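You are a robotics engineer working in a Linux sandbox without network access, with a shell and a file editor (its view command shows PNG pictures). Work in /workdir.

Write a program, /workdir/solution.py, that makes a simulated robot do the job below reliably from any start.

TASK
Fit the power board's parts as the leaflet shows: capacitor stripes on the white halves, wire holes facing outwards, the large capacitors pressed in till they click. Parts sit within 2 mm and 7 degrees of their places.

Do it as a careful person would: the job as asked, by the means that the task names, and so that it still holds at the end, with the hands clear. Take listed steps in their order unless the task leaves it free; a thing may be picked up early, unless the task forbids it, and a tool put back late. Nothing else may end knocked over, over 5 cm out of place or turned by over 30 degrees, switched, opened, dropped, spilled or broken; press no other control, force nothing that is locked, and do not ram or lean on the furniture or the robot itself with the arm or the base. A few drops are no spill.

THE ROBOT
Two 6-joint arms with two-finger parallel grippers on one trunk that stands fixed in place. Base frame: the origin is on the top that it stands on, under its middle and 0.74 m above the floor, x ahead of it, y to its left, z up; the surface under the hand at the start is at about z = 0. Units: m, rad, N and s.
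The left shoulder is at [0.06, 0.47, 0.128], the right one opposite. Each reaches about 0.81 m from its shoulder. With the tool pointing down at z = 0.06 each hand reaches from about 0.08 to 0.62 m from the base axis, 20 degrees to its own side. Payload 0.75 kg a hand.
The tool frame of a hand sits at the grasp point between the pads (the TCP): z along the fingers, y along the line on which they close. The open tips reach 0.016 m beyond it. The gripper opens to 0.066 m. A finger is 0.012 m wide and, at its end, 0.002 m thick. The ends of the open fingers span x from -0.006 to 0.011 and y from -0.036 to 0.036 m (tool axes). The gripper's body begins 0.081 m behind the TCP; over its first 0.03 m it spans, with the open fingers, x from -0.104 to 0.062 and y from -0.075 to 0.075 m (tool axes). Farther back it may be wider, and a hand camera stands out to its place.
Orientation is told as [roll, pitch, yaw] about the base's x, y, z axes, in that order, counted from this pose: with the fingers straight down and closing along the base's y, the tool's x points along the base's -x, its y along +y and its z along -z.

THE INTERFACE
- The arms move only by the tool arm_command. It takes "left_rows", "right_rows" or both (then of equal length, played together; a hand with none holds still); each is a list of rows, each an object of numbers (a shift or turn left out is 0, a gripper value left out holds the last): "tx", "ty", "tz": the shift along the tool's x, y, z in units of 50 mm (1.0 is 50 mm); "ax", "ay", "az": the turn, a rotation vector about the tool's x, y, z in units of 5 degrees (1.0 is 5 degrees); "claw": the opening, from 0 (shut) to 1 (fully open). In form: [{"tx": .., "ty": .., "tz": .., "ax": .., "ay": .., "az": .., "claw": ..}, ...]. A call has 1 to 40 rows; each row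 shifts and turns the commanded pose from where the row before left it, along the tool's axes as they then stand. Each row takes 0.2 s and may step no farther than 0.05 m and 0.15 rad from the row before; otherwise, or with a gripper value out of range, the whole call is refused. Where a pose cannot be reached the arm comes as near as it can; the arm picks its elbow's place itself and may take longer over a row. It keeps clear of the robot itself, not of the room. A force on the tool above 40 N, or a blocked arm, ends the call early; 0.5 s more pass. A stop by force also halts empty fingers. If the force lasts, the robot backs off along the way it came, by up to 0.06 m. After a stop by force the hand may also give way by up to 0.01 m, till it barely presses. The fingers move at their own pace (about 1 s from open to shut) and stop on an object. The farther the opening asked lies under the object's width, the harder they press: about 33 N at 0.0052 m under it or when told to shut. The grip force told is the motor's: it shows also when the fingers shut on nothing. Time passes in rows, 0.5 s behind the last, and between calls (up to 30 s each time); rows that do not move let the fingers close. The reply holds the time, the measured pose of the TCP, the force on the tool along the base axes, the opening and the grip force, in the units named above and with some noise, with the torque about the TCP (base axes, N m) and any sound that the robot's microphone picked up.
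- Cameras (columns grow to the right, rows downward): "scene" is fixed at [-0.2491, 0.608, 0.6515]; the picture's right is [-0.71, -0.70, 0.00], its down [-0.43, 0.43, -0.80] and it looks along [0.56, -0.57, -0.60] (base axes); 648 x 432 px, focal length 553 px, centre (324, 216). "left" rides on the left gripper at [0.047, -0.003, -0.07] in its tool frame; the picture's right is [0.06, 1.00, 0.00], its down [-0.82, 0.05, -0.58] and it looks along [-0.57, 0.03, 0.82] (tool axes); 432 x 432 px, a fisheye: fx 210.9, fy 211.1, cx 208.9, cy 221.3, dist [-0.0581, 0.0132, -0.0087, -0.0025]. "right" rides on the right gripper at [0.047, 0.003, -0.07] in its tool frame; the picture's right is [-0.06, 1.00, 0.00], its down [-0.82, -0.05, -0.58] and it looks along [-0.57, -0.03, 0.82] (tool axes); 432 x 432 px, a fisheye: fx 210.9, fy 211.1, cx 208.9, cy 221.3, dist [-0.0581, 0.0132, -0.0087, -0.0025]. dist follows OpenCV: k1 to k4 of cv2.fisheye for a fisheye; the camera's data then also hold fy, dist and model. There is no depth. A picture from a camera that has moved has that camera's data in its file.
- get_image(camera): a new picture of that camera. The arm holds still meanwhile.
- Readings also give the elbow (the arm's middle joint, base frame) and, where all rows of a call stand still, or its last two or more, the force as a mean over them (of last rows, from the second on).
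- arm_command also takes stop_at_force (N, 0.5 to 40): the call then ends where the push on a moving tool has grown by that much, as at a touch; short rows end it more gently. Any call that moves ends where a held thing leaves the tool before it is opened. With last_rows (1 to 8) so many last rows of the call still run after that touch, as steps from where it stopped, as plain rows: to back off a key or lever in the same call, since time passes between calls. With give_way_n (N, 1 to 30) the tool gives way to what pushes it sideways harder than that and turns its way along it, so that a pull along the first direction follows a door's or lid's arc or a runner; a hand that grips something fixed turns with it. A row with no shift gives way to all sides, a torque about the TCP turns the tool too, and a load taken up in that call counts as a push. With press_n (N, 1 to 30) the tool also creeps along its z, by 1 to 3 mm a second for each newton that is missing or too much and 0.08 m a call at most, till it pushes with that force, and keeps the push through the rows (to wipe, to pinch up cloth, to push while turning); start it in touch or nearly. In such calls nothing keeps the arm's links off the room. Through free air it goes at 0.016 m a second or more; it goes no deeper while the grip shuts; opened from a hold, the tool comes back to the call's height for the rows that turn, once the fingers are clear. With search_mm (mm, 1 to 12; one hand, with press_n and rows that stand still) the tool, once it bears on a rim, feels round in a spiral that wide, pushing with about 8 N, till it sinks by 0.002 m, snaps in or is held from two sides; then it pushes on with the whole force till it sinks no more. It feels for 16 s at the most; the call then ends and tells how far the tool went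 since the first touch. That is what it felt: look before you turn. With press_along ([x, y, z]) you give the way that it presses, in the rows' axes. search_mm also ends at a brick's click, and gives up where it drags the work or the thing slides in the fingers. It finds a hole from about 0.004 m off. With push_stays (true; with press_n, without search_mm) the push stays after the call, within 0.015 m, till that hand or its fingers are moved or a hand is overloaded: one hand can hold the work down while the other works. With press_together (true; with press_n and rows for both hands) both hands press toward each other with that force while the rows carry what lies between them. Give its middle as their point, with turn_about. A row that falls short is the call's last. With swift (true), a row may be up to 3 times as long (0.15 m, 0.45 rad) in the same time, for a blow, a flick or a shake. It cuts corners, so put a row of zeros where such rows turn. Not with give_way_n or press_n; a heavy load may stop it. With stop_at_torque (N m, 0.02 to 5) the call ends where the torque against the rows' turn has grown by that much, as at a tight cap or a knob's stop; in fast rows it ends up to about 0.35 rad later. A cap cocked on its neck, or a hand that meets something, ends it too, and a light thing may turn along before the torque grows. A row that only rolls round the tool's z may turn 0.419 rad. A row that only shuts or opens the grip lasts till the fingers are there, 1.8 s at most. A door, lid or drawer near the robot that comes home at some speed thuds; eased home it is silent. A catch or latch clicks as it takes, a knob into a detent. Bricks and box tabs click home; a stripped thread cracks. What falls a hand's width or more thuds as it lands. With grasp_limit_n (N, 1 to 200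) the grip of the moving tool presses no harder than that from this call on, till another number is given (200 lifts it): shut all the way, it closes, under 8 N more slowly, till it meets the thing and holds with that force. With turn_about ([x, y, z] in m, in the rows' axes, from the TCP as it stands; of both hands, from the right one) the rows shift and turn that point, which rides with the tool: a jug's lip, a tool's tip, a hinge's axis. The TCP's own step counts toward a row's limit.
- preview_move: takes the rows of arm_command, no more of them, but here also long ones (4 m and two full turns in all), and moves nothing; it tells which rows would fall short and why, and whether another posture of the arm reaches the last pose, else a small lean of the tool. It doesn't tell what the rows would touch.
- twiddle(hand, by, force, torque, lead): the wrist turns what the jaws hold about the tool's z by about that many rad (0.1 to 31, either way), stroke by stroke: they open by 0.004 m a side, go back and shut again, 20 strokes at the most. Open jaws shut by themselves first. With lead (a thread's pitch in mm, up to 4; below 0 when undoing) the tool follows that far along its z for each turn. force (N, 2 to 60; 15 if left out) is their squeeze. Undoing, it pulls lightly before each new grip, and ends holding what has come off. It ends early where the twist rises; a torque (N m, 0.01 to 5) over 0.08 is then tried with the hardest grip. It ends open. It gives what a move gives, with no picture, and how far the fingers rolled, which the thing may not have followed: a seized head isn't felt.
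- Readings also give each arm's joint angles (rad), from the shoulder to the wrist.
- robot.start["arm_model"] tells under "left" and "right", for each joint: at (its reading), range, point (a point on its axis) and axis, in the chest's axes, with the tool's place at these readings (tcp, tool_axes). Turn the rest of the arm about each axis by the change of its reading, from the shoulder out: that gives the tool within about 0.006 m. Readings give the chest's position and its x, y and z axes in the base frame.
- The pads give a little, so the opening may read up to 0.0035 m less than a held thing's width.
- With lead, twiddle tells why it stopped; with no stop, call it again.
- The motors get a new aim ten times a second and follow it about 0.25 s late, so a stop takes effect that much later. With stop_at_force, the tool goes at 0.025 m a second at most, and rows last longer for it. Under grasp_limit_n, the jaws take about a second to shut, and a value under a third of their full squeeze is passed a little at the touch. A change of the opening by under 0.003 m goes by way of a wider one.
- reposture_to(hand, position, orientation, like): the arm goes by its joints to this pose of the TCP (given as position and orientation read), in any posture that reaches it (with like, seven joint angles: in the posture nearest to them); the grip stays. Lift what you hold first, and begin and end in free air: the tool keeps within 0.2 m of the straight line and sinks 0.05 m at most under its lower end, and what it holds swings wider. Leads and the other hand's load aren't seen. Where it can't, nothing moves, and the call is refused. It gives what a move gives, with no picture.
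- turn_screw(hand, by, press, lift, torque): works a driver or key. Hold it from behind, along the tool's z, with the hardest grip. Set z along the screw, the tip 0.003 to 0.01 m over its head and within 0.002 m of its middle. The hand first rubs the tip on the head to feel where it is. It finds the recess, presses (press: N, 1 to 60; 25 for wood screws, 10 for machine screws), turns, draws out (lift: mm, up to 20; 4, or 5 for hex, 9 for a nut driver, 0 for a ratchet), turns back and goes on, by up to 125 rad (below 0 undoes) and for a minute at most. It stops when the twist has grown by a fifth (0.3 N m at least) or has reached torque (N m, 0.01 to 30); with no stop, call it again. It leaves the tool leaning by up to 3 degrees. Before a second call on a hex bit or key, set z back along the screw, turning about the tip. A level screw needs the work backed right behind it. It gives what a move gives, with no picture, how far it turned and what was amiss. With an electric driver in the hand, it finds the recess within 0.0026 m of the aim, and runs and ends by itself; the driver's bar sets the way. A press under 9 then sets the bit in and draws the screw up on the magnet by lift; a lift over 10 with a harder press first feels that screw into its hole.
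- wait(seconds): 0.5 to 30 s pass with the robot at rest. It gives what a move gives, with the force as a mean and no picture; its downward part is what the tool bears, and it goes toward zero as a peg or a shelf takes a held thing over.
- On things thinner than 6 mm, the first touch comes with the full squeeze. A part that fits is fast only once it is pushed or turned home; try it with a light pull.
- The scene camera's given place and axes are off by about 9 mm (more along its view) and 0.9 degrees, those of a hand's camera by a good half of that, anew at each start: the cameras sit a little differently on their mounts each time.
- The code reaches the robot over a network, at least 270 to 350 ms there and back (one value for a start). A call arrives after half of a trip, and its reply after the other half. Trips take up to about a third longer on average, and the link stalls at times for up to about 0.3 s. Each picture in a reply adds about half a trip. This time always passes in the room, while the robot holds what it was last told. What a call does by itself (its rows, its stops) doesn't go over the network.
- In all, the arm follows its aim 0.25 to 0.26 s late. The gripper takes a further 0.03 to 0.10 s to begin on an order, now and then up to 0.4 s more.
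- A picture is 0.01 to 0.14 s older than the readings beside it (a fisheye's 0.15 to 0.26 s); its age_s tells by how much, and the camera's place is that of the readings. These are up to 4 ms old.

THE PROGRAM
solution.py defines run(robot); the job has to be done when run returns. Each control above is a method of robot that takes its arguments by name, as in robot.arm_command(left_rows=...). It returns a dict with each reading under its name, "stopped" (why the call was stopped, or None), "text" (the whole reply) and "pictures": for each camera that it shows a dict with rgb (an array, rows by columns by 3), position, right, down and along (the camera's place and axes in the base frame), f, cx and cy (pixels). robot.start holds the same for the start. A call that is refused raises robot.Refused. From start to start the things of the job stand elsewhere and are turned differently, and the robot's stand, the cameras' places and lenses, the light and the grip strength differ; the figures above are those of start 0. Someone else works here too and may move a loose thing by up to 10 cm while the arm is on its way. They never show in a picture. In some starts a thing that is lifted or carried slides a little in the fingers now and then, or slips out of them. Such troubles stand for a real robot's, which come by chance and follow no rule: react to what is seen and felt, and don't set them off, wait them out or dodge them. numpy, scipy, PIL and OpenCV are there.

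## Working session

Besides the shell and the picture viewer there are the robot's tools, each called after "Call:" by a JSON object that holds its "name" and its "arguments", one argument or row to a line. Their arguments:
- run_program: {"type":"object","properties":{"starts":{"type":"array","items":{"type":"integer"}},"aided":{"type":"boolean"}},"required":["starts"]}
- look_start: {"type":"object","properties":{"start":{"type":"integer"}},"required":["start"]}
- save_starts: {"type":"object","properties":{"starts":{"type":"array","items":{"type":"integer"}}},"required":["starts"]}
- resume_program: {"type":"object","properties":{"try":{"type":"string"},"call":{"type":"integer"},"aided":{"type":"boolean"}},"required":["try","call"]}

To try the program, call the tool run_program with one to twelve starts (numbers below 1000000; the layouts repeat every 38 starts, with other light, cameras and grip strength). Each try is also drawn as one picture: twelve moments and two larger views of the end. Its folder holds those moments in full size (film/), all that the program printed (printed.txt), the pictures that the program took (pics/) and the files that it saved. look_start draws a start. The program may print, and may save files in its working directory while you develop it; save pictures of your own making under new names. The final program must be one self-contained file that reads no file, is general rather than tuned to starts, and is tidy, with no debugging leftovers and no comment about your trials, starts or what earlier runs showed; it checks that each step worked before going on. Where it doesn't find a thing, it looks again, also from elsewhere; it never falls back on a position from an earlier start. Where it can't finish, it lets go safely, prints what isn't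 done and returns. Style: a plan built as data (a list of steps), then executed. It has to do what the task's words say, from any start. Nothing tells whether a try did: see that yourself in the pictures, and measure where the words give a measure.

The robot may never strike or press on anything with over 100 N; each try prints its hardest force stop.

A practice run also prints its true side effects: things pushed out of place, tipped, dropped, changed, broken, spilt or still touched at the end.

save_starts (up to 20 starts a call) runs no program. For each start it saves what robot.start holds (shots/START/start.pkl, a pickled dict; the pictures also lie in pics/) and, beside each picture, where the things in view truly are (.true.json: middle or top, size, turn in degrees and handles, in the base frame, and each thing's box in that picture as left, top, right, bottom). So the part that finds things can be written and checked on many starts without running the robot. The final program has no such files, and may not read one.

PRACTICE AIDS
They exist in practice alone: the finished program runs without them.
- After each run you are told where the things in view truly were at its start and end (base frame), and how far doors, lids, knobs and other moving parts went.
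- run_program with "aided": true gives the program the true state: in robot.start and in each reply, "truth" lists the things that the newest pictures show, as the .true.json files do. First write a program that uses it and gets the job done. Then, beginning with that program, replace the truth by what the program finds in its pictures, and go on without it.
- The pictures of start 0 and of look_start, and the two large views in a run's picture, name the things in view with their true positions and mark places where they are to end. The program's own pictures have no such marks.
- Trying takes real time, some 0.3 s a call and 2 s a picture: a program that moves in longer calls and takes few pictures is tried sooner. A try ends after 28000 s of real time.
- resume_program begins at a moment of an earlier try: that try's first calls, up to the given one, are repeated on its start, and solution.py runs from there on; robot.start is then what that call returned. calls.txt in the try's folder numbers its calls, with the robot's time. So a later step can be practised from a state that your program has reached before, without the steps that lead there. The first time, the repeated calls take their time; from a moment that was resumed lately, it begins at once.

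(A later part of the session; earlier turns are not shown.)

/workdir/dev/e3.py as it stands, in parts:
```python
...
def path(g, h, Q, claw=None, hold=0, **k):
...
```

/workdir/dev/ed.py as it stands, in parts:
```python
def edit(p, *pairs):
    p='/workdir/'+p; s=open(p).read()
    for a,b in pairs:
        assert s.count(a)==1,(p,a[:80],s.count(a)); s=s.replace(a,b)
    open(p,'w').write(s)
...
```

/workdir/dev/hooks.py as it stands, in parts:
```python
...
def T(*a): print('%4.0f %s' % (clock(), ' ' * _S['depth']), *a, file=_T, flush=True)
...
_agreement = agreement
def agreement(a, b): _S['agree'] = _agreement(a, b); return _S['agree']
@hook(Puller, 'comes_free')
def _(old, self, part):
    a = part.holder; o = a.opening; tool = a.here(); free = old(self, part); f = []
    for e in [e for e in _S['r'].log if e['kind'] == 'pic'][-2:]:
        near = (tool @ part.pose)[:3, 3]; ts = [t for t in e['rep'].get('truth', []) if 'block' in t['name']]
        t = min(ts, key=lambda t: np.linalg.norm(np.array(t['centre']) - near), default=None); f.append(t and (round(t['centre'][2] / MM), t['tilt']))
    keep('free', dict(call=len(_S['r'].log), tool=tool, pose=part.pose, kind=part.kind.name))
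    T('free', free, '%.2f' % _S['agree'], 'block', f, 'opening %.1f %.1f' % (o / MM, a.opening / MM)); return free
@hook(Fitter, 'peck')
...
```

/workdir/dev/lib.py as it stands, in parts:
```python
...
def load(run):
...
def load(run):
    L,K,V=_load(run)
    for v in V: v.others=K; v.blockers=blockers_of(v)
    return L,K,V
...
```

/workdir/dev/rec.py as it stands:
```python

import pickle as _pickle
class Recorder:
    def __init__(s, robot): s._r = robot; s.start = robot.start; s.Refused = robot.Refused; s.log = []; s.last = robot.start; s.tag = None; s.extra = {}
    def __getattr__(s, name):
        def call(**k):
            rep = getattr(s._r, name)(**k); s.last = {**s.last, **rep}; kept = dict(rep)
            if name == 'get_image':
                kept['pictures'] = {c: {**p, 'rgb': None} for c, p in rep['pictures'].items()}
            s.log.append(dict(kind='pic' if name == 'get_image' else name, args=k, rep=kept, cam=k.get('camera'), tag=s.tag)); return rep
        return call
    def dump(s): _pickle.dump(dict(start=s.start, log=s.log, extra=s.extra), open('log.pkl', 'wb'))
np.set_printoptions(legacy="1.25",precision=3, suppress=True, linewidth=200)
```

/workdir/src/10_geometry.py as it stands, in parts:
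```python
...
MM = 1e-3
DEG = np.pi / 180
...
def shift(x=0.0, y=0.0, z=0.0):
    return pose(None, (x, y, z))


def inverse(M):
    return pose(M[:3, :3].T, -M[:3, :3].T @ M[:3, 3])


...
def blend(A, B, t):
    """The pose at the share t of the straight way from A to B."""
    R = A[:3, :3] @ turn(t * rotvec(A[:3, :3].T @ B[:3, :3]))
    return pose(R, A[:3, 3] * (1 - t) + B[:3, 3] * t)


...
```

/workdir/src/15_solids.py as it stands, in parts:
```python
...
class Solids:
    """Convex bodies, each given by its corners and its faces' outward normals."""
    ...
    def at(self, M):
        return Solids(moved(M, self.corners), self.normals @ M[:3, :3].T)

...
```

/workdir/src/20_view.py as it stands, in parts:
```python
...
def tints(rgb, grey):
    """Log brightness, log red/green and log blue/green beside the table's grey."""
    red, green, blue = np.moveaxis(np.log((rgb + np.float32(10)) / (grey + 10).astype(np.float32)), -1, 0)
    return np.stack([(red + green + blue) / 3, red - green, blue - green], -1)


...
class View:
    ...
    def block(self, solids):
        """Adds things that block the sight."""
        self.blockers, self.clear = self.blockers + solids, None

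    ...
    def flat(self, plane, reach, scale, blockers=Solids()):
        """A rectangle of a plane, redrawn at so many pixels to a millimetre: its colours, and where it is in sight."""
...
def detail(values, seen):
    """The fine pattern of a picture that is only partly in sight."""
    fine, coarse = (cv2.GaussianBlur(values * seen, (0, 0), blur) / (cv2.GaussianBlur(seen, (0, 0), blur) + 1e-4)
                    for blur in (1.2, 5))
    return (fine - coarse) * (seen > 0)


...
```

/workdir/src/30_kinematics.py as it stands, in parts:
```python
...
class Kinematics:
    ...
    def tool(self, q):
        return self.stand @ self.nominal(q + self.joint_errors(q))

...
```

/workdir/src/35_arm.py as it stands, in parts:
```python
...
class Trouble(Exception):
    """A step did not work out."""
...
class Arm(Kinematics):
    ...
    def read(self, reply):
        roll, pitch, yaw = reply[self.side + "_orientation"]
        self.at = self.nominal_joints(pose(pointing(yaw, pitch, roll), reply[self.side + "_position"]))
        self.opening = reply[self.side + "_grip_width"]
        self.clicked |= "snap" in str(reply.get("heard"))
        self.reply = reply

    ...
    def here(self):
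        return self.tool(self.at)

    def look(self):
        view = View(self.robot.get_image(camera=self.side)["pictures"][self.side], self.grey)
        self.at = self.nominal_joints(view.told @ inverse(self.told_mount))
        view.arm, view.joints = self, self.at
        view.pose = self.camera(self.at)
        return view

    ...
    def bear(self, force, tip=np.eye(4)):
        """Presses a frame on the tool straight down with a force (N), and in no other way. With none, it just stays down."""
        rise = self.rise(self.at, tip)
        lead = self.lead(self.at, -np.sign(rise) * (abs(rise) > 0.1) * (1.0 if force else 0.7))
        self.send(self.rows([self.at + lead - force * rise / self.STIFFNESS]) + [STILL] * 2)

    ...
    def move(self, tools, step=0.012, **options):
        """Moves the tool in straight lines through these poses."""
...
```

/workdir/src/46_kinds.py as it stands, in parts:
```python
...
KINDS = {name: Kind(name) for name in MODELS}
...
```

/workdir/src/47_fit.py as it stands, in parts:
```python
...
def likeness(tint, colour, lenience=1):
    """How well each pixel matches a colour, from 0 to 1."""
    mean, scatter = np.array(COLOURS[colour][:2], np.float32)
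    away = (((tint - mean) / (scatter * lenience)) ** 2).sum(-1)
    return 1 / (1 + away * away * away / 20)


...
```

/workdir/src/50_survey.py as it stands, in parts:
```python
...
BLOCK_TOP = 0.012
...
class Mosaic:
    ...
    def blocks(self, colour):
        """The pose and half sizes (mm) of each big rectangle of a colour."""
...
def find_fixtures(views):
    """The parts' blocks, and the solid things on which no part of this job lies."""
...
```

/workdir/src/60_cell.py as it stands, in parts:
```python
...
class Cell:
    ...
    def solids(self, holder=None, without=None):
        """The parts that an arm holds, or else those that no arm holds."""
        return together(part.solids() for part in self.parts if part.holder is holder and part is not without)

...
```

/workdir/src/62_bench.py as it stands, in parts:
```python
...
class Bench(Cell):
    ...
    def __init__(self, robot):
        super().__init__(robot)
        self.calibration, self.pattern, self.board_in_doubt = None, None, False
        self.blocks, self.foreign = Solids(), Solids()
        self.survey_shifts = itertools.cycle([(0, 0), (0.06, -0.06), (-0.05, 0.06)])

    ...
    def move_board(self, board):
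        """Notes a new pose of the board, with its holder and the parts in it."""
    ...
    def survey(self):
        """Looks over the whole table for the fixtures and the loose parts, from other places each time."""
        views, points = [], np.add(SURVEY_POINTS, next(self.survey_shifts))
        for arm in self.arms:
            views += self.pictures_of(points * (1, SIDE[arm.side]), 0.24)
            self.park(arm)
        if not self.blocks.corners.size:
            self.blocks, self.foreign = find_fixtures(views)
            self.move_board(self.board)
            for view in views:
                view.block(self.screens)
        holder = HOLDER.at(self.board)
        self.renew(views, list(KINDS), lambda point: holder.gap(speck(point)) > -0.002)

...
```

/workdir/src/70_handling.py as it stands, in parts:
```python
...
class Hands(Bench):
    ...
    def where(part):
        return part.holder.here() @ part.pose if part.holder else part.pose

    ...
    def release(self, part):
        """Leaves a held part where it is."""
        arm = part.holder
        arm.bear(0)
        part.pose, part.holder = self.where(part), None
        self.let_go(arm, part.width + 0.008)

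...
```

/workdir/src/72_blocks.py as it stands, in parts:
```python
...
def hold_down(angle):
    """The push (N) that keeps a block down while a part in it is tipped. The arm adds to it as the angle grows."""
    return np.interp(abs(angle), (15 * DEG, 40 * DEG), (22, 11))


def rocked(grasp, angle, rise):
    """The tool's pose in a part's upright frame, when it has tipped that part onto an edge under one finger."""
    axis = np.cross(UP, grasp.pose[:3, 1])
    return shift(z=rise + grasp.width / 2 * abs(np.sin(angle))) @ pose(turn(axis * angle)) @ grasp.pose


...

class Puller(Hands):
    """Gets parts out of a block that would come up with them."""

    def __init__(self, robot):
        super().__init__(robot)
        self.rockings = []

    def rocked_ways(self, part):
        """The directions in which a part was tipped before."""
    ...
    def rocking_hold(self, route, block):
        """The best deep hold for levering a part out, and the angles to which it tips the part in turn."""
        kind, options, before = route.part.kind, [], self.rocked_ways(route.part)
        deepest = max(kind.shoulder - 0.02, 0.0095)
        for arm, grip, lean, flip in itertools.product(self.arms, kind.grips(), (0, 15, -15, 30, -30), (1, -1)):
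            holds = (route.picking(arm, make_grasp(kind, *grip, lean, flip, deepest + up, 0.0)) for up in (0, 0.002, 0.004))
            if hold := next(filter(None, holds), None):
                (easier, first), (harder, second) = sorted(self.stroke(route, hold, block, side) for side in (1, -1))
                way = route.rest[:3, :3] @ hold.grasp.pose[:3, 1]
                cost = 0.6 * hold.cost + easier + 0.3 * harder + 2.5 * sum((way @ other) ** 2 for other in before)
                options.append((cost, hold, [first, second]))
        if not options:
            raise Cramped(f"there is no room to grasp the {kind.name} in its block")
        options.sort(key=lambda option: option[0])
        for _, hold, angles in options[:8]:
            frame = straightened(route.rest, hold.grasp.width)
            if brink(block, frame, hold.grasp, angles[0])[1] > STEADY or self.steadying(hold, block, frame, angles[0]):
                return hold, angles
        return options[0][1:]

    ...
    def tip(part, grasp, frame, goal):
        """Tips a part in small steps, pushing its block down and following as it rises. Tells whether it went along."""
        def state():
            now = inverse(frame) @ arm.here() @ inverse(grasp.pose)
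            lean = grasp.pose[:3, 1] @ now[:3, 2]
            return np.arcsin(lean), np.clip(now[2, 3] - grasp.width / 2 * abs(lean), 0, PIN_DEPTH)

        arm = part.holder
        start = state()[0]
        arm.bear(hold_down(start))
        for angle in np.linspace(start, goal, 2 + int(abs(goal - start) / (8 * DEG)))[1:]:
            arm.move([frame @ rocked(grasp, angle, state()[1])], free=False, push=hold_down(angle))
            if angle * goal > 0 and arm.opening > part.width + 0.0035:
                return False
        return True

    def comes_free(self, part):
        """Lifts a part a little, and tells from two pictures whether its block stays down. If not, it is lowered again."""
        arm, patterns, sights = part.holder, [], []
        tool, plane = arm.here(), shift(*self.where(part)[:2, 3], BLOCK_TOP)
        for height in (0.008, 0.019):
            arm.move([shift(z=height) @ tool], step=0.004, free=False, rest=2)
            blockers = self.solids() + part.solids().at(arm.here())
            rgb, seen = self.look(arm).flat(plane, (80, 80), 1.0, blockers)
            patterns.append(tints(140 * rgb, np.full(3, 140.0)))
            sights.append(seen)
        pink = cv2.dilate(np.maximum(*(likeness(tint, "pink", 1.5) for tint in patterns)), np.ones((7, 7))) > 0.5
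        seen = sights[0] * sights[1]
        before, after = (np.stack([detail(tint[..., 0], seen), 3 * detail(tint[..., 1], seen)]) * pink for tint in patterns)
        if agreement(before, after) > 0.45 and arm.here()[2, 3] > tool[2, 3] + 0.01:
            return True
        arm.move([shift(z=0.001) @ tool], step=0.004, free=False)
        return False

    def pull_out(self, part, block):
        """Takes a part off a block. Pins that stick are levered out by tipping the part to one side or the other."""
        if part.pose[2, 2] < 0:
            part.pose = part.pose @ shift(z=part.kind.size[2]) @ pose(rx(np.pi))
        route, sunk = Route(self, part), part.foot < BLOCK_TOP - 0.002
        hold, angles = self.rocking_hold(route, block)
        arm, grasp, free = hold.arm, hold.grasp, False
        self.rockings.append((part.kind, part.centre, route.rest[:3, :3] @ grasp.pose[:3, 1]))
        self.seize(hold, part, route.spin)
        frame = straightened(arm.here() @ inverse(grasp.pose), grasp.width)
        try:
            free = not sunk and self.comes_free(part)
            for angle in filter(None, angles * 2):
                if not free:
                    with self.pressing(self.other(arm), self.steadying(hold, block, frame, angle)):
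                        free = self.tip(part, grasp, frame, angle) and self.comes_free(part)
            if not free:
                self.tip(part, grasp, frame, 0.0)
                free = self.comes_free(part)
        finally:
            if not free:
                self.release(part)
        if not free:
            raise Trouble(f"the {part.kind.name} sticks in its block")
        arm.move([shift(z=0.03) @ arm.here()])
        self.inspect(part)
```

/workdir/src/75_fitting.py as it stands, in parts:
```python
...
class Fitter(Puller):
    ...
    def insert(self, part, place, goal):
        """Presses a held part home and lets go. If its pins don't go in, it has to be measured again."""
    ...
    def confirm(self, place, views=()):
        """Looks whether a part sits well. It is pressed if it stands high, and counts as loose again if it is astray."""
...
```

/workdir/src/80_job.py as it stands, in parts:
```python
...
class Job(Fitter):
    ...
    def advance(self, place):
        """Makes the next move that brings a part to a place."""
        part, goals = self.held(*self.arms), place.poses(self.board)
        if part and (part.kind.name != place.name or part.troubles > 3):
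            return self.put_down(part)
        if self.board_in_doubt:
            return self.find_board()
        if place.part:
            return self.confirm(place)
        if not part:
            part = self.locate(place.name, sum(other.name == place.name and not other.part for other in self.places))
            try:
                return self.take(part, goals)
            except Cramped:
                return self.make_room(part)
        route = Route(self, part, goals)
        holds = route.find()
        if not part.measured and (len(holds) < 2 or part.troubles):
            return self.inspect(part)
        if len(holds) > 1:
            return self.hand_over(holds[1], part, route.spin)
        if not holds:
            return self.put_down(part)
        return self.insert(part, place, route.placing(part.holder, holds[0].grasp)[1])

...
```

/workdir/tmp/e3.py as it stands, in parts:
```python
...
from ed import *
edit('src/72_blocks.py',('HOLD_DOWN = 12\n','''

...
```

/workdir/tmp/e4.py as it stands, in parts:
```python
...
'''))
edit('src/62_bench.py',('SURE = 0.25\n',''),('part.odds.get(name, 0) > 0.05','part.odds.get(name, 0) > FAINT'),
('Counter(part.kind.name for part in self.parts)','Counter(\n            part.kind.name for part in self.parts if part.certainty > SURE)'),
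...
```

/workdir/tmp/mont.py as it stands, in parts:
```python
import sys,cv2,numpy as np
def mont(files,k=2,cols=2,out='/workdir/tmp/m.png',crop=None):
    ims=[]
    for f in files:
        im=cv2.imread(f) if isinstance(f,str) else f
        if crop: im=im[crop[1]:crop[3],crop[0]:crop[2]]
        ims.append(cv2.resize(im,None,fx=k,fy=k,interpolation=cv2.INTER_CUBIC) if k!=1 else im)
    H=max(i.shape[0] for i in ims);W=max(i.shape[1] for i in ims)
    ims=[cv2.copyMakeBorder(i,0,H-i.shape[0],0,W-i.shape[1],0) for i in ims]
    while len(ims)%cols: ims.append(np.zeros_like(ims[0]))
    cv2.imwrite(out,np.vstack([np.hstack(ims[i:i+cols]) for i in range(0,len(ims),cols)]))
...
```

```bash
cd /workdir/dev; cat > m8.py <<'E'
from lib import *
def measure(views,planes,blockers):
    patterns,sights=[],[]
    for v,plane,B in zip(views,planes,blockers):
        rgb,seen=v.flat(plane,(80,80),1.0,B); patterns.append(tints(140*rgb,np.full(3,140.0))); sights.append(seen)
    pink=cv2.dilate(np.maximum(*(likeness(t,"pink",1.5) for t in patterns)),np.ones((7,7)))>0.5
    seen=sights[0]*sights[1]
    a,b=(np.stack([detail(t[...,0],seen),3*detail(t[...,1],seen)])*pink for t in patterns)
    return agreement(a,b)
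out=[]
for d in sorted(glob.glob('/workdir/runs/02[4-9]_start*'))[int(sys.argv[1])::2]:
    run=d.split('/')[-1]; lines=[l for l in open(d+'/trace.txt') if ' free ' in l]
    if not lines: continue
    L,K,V=load(run); ev=[p for w,c,p in L['extra'].get('kept',[]) if w=='free']
    for p,l in zip(ev,lines):
        views=[v for v in V if v.call<=p['call']][-2:]; tools=[v.arm.tool(v.joints) for v in views]
        B=[KINDS[p['kind']].solids.at(T@p['pose']) for T in tools]; plane=shift(*(p['tool']@p['pose'])[:2,3],BLOCK_TOP)
        w=measure(views,[plane]*2,B); r=[]
        for k in (0.5,1):
            r.append(measure(views,[blend(np.eye(4),T@inverse(p['tool']),k)@plane for T in tools],B))
        print('%.2f half %.2f ride %.2f diff %.2f'%(w,r[0],r[1],w-r[1]),run[:3],run[9:],p['kind'][:6],'dz %.0f'%((tools[1]-tools[0])[2,3]/MM),' '.join(l.split()[:9]),flush=True)
E
(python m8.py 0 & python m8.py 1; wait) | sort -k7,7n | cut -c1-130 | head -34
```

```text
-0.19 half -0.08 ride 0.70 diff -0.89 024 4 heat s dz 13 447 free False -0.25 block [(28, 41), (36, 43)]
0.04 half 0.29 ride 0.93 diff -0.89 024 19 buzzer dz 9 243 free False 0.04 block [(8, 1), (13, 3)]
-0.19 half -0.02 ride 0.46 diff -0.65 024 5 power  dz 12 246 free False -0.20 block [(10, 7), (19, 9)]
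0.13 half 0.30 ride 0.71 diff -0.57 024 4 heat s dz 11 325 free False 0.14 block [(29, 42), (36, 42)]
0.32 half 0.40 ride 0.86 diff -0.54 024 4 heat s dz 10 466 free False 0.32 block [(23, 27), (29, 27)]
0.25 half 0.42 ride 0.71 diff -0.46 028 4 heat s dz 11 313 free False 0.26 block [(25, 34), (32, 34)]
0.33 half 0.39 ride 0.71 diff -0.38 024 4 heat s dz 11 344 free False 0.34 block [(26, 35), (32, 34)]
0.55 half 0.68 ride 0.92 diff -0.37 029 4 heat s dz 12 1408 free True 0.53 block [None, None] opening 13.0
0.03 half 0.13 ride 0.36 diff -0.34 024 4 heat s dz 12 484 free False 0.04 block [(28, 42), (36, 43)]
0.15 half 0.26 ride 0.42 diff -0.27 025 13 film c dz 7 273 free False 0.15 block [(6, 0), (10, 2)]
0.69 half 0.47 ride 0.81 diff -0.12 025 4 large  dz 11 1813 free True 0.69 block [(6, 0), (6, 0)]
0.54 half 0.20 ride 0.63 diff -0.09 024 0 large  dz 11 431 free False 0.55 block [(6, 0), (6, 0)]
0.60 half 0.53 ride 0.68 diff -0.08 024 0 large  dz 10 492 free True 0.60 block [(6, 0), (6, 0)]
0.45 half -0.13 ride 0.52 diff -0.07 029 6 large  dz 11 2589 free True 0.45 block [(6, 0), (6, 0)]
0.57 half 0.27 ride 0.63 diff -0.06 024 0 large  dz 10 473 free False 0.57 block [(6, 0), (6, 0)]
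0.59 half 0.45 ride 0.60 diff -0.02 024 0 large  dz 12 452 free False 0.58 block [(6, 0), (6, 0)]
0.53 half 0.35 ride 0.45 diff 0.08 024 20 buzzer dz 13 241 free False 0.53 block [(9, 2), (6, 0)]
0.73 half 0.32 ride 0.62 diff 0.10 029 0 large  dz 13 3235 free True 0.73 block [(6, 0), (6, 0)]
0.84 half 0.80 ride 0.71 diff 0.13 024 0 large  dz 10 320 free True 0.83 block [(6, 0), (6, 0)]
0.59 half 0.44 ride 0.45 diff 0.14 028 35 heat s dz 10 306 free True 0.67 block [None, None] opening 12.3
0.77 half 0.41 ride 0.61 diff 0.16 024 6 film c dz 15 241 free True 0.78 block [(6, 0), (6, 0)]
0.90 half 0.84 ride 0.74 diff 0.16 024 0 screw  dz 12 238 free True 0.94 block [(6, 0), (6, 0)]
0.66 half 0.54 ride 0.47 diff 0.19 029 6 film c dz 12 238 free True 0.65 block [(6, 0), (6, 0)]
0.93 half 0.84 ride 0.65 diff 0.29 029 2 small  dz 10 1213 free True 0.91 block [(6, 0), (6, 0)]
0.92 half 0.81 ride 0.62 diff 0.30 029 0 screw  dz 10 1773 free True 0.96 block [(6, 0), (6, 0)]
0.88 half 0.59 ride 0.57 diff 0.31 029 30 buzzer dz 11 424 free True 0.83 block [(6, 0), (6, 0)]
0.90 half 0.66 ride 0.59 diff 0.31 029 36 large  dz 10 2407 free True 0.91 block [(6, 0), (6, 0)]
0.88 half 0.58 ride 0.55 diff 0.33 029 2 power  dz 11 1664 free True 0.87 block [(6, 0), (6, 0)]
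0.64 half 0.19 ride 0.29 diff 0.35 029 30 large  dz 12 2255 free True 0.65 block [(6, 0), (6, 0)]
0.88 half 0.60 ride 0.47 diff 0.40 024 19 large  dz 11 351 free True 0.88 block [(6, 0), (6, 0)]
0.77 half 0.54 ride 0.29 diff 0.48 029 0 large  dz 10 3352 free True 0.76 block [(6, 0), (6, 0)]
0.75 half 0.35 ride 0.26 diff 0.49 025 2 small  dz 12 1365 free True 0.72 block [(6, 0), (6, 0)]
0.91 half 0.77 ride 0.38 diff 0.53 025 2 power  dz 10 1568 free True 0.91 block [(6, 0), (6, 0)]
0.78 half -0.14 ride 0.24 diff 0.54 024 34 large  dz 11 242 free True 0.78 block [(6, 0), (6, 0)]
```

```bash
cd /workdir; python - <<'E'
import sys; sys.path.insert(0,'dev')
from ed import *
s=open('src/72_blocks.py').read()
a=s.index("        arm = part.holder\n        start = state()[0]"); b=s.index("    def pull_out(")
s=s[:a]+'''        arm = part.holder
        start = state()[0]
        with suppress(Trouble):
            arm.bear(hold_down(start))
            for angle in np.linspace(start, goal, 2 + int(abs(goal - start) / (8 * DEG)))[1:]:
                arm.move([frame @ rocked(grasp, angle, state()[1])], free=False, push=hold_down(angle))
                if angle * goal > 0 and arm.opening > part.width + 0.0035:
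                    return False
        if arm.opening < part.width - 0.004:
            raise Trouble(f"the {part.kind.name} slipped out of the fingers")
        return True

    def comes_free(self, part):
        """Lifts a part a little, and tells from two pictures whether its block stays down. If not, it is lowered again."""
        arm, staying, riding = part.holder, [], []
        tool, plane = arm.here(), shift(*self.where(part)[:2, 3], BLOCK_TOP)
        for height in (0.008, 0.019):
            arm.move([shift(z=height) @ tool], step=0.004, free=False, rest=2)
            view, blockers = self.look(arm), self.solids() + part.solids().at(arm.here())
            staying.append(view.flat(plane, (80, 80), 1.0, blockers))
            riding.append(view.flat(arm.here() @ inverse(tool) @ plane, (80, 80), 1.0, blockers))
        if block_agreement(staying) > max(0.35, block_agreement(riding) - 0.19) and arm.here()[2, 3] > tool[2, 3] + 0.01:
            return True
        arm.move([shift(z=0.001) @ tool], step=0.004, free=False)
        return False

'''+s[b:]
open('src/72_blocks.py','w').write(s)
edit('src/72_blocks.py',
('''class Puller(Hands):''','''def block_agreement(flats):
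    """How well two flat pictures agree where they show a block."""
    patterns, seen = [tints(140 * rgb, np.full(3, 140.0)) for rgb, _ in flats], flats[0][1] * flats[1][1]
    pink = cv2.dilate(np.maximum(*(likeness(tint, "pink", 1.5) for tint in patterns)), np.ones((7, 7))) > 0.5
    return agreement(*(np.stack([detail(tint[..., 0], seen), 3 * detail(tint[..., 1], seen)]) * pink for tint in patterns))


class Puller(Hands):'''),
('''        deepest = max(kind.shoulder - 0.02, 0.0095)''','''        deepest = max(kind.round * (kind.shoulder - 0.02), 0.0095)'''),
('''            if not free:
                self.release(part)
''','''            if not free:
                self.blocks_in_doubt = True
                self.release(part)
'''))
edit('src/62_bench.py',
('''        self.blocks, self.foreign = Solids(), Solids()
''','''        self.blocks, self.foreign, self.blocks_in_doubt = Solids(), Solids(), True
'''),
('''        if not self.blocks.corners.size:
            self.blocks, self.foreign = find_fixtures(views)
            self.move_board(self.board)
''','''        if self.blocks_in_doubt:
            found = zip(find_fixtures(views), (self.blocks, self.foreign))
            self.blocks, self.foreign = (max(pair, key=lambda solids: len(solids.corners)) for pair in found)
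            self.blocks_in_doubt = False
            self.move_board(self.board)
'''))
edit('src/80_job.py',('''        if place.part:
            return self.confirm(place)
''','''        if self.blocks_in_doubt and not part:
            return self.survey()
        if place.part:
            return self.confirm(place)
'''))
edit('dev/hooks.py',('''def agreement(a, b): _S['agree'] = _agreement(a, b); return _S['agree']''','''def agreement(a, b): _S['agree0'], _S['agree'] = _S.get('agree'), _agreement(a, b); return _S['agree']'''),
("""T('free', free, '%.2f' % _S['agree'],""","""T('free', free, '%.2f/%.2f' % (_S['agree0'], _S['agree']),"""))
E
grep -n "def flat" -A14 src/20_view.py; cd dev; cat dry6.py; python dry6.py 029_start4 028_start35
```

```text
82:    def flat(self, plane, reach, scale, blockers=Solids()):
83-        """A rectangle of a plane, redrawn at so many pixels to a millimetre: its colours, and where it is in sight."""
84-        xs, ys = (np.arange(-round(r * scale), round(r * scale) + 1) / scale for r in reach)
85-        points = moved(plane, np.stack(np.broadcast_arrays(xs, ys[:, None], 0.0), -1) * MM)
86-        uv, step = self.pixels(points), max(1, round(2 * scale))
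87-        ways = points[::step, ::step] - self.pose[:3, 3]
88-        depth = (self.blockers + blockers).first_hit(self.pose[:3, 3], unit(ways).reshape(-1, 3)).reshape(ways.shape[:2])
89-        free = cv2.erode(np.float32(depth > np.linalg.norm(ways, axis=-1) - 0.003), np.ones((3, 3)))
90-        free = cv2.resize(free, uv.shape[1::-1], interpolation=cv2.INTER_NEAREST) * self.shows(uv)
91-        return sample(self.rgb.astype(np.float32), uv) / self.grey.astype(np.float32), free
92-
93-
94-def detail(values, seen):
95-    """The fine pattern of a picture that is only partly in sight."""
96-    fine, coarse = (cv2.GaussianBlur(values * seen, (0, 0), blur) / (cv2.GaussianBlur(seen, (0, 0), blur) + 1e-4)
from dry5 import *
for s in sys.argv[1:]:
    job=replay(s)
    for p in job.parts:
        if p.kind.name=="heat sink" and s=="025_start4" and p.centre[1]<-0.2: p.pose=pose(rz(6*DEG),(0.277,-0.236,0.012))
    if s=="024_start35": job.parts=[p for p in job.parts if np.linalg.norm(p.centre[:2]-(0.405,-0.184))>0.03]+[Part(KINDS["heat sink"],pose(rz(-29*DEG),(0.394,-0.188,0.012)))]
    if s in ("025_start4","024_start35"):
        job.parts=[p for p in job.parts if p.kind.name=="heat sink" and p.centre[1]<-0.15 and p.centre[0]<0.5]
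        for pl in job.places[:11]: o=Part(KINDS[pl.name],pl.poses(job.board)[0]); o.fitted=True; job.parts.append(o)
    for p in [p for p in job.parts if p.loose]:
        b=job.block_under(p)
        if not b: continue
        t0=time.process_time()
        route=Route(job,p)
        try: h,an=job.rocking_hold(route,b)
        except Trouble as e: print(s,p.kind.name,e); continue
        a=h.arm; rest=p.pose; tool=route.rest@h.grasp.pose; a.at=a.reach(tool); a.opening=h.grasp.width
        p.holder=a; p.pose=inverse(tool)@rest; frame=straightened(tool@inverse(h.grasp.pose),h.grasp.width); out=[]
        for ang in an[:2]:
            side,sup=brink(b,frame,h.grasp,ang)
            M=(job.steadying(h,b,frame,ang)+[None])[0]; w=None
            if M is not None:
                o=job.other(a); w=find_way(o,o.reach(LIFTED@M),0.0,hand(0.066),job.scenery()+job.body(a))
            out.append('%d sup %.0f %s'%(round(ang/DEG),sup/MM,'' if sup>STEADY else 'NONE' if M is None else '%s t%.0f %s'%(((M@FINGERTIPS)[:3,3]/MM).round(),tilt_of(M)/DEG,bool(w))))
        print(s,p.kind.name,(rest[:2,3]/MM).round(),a.side,' | '.join(out),'cpu %.1f'%(time.process_time()-t0),flush=True)
        p.holder=None; p.pose=rest; a.at=job.parking(a); a.opening=0.066
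029_start4 film capacitor [245. 324.] left 46 sup 221  | -46 sup 32 [449. 169.  12.] t50 True cpu 0.9
029_start4 large capacitor [376. 330.] left -46 sup 185  | 46 sup 64  cpu 0.5
029_start4 heat sink [ 276. -236.] right -38 sup 23 [ 407. -194.   12.] t50 True | 46 sup 41 NONE cpu 5.7
028_start35 heat sink [ 394. -189.] right 30 sup 27 [ 184. -155.   12.] t15 True | -46 sup 2 [ 181. -158.   12.] t15 True cpu 3.2
```

```bash
cd /workdir; ls; wc -l src/*.py; cat dev/mk.sh; cat dev/j3.py; cat dev/j4.py; ls runs | tail -30
```

```text
__pycache__
bak
dev
pics
runs
shots
solution.py
src
start0
tmp
   100 src/10_geometry.py
    90 src/15_solids.py
   114 src/20_view.py
   135 src/30_kinematics.py
   196 src/35_arm.py
    57 src/37_travel.py
   189 src/40_board.py
    46 src/41_pattern.py
   230 src/45_models.py
    66 src/46_kinds.py
   272 src/47_fit.py
   216 src/50_survey.py
   117 src/60_cell.py
   196 src/62_bench.py
   172 src/65_grasps.py
   246 src/70_handling.py
   187 src/72_blocks.py
   149 src/75_fitting.py
   146 src/80_job.py
  2924 total
#!/bin/bash
cd /workdir/dev; cat ../src/*.py rec.py hooks.py "$@" > ../solution.py; python -c "import ast;ast.parse(open('/workdir/solution.py').read())"; date

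class _Late(Exception): pass
@hook(Job, 'advance')
def _(old, self, place):
    if clock() > 3600: raise _Late()
    return old(self, place)
def main(r):
    try: _job_run(r)
    except _Late: print('LATE')

def main(r):
    job = Job(r)
    for step in make_plan(job)[:2]: job.attempt(step)
    for p in [p for p in job.parts if p.kind.name == 'power relay' and p.centre[1] < 0 and p.centre[0] > 0.4]:
        job.parts.remove(p); job.parts.append(p); f = job.examine(p)
        if f: job.attempt(Step('relay', job.fit, (job.places[9],), tries=2)) if setattr(job, 'locate', lambda n, w, f=f: f) is None else 0
        del job.locate
    job.attempt(Step('sink', job.fit, (job.places[11],), tries=3))
    job.attempt(Step('back', job.draw_back))
024_start5
024_start6
025_start1
025_start10
025_start12
025_start13
025_start2
025_start3
025_start4
025_start5
025_start7
025_start8
026_start1
027_start2
027_start3
027_start7
028_start35
028_start4
029_start0
029_start1
029_start14
029_start2
029_start24
029_start27
029_start29
029_start30
029_start36
029_start4
029_start6
029_start9
```

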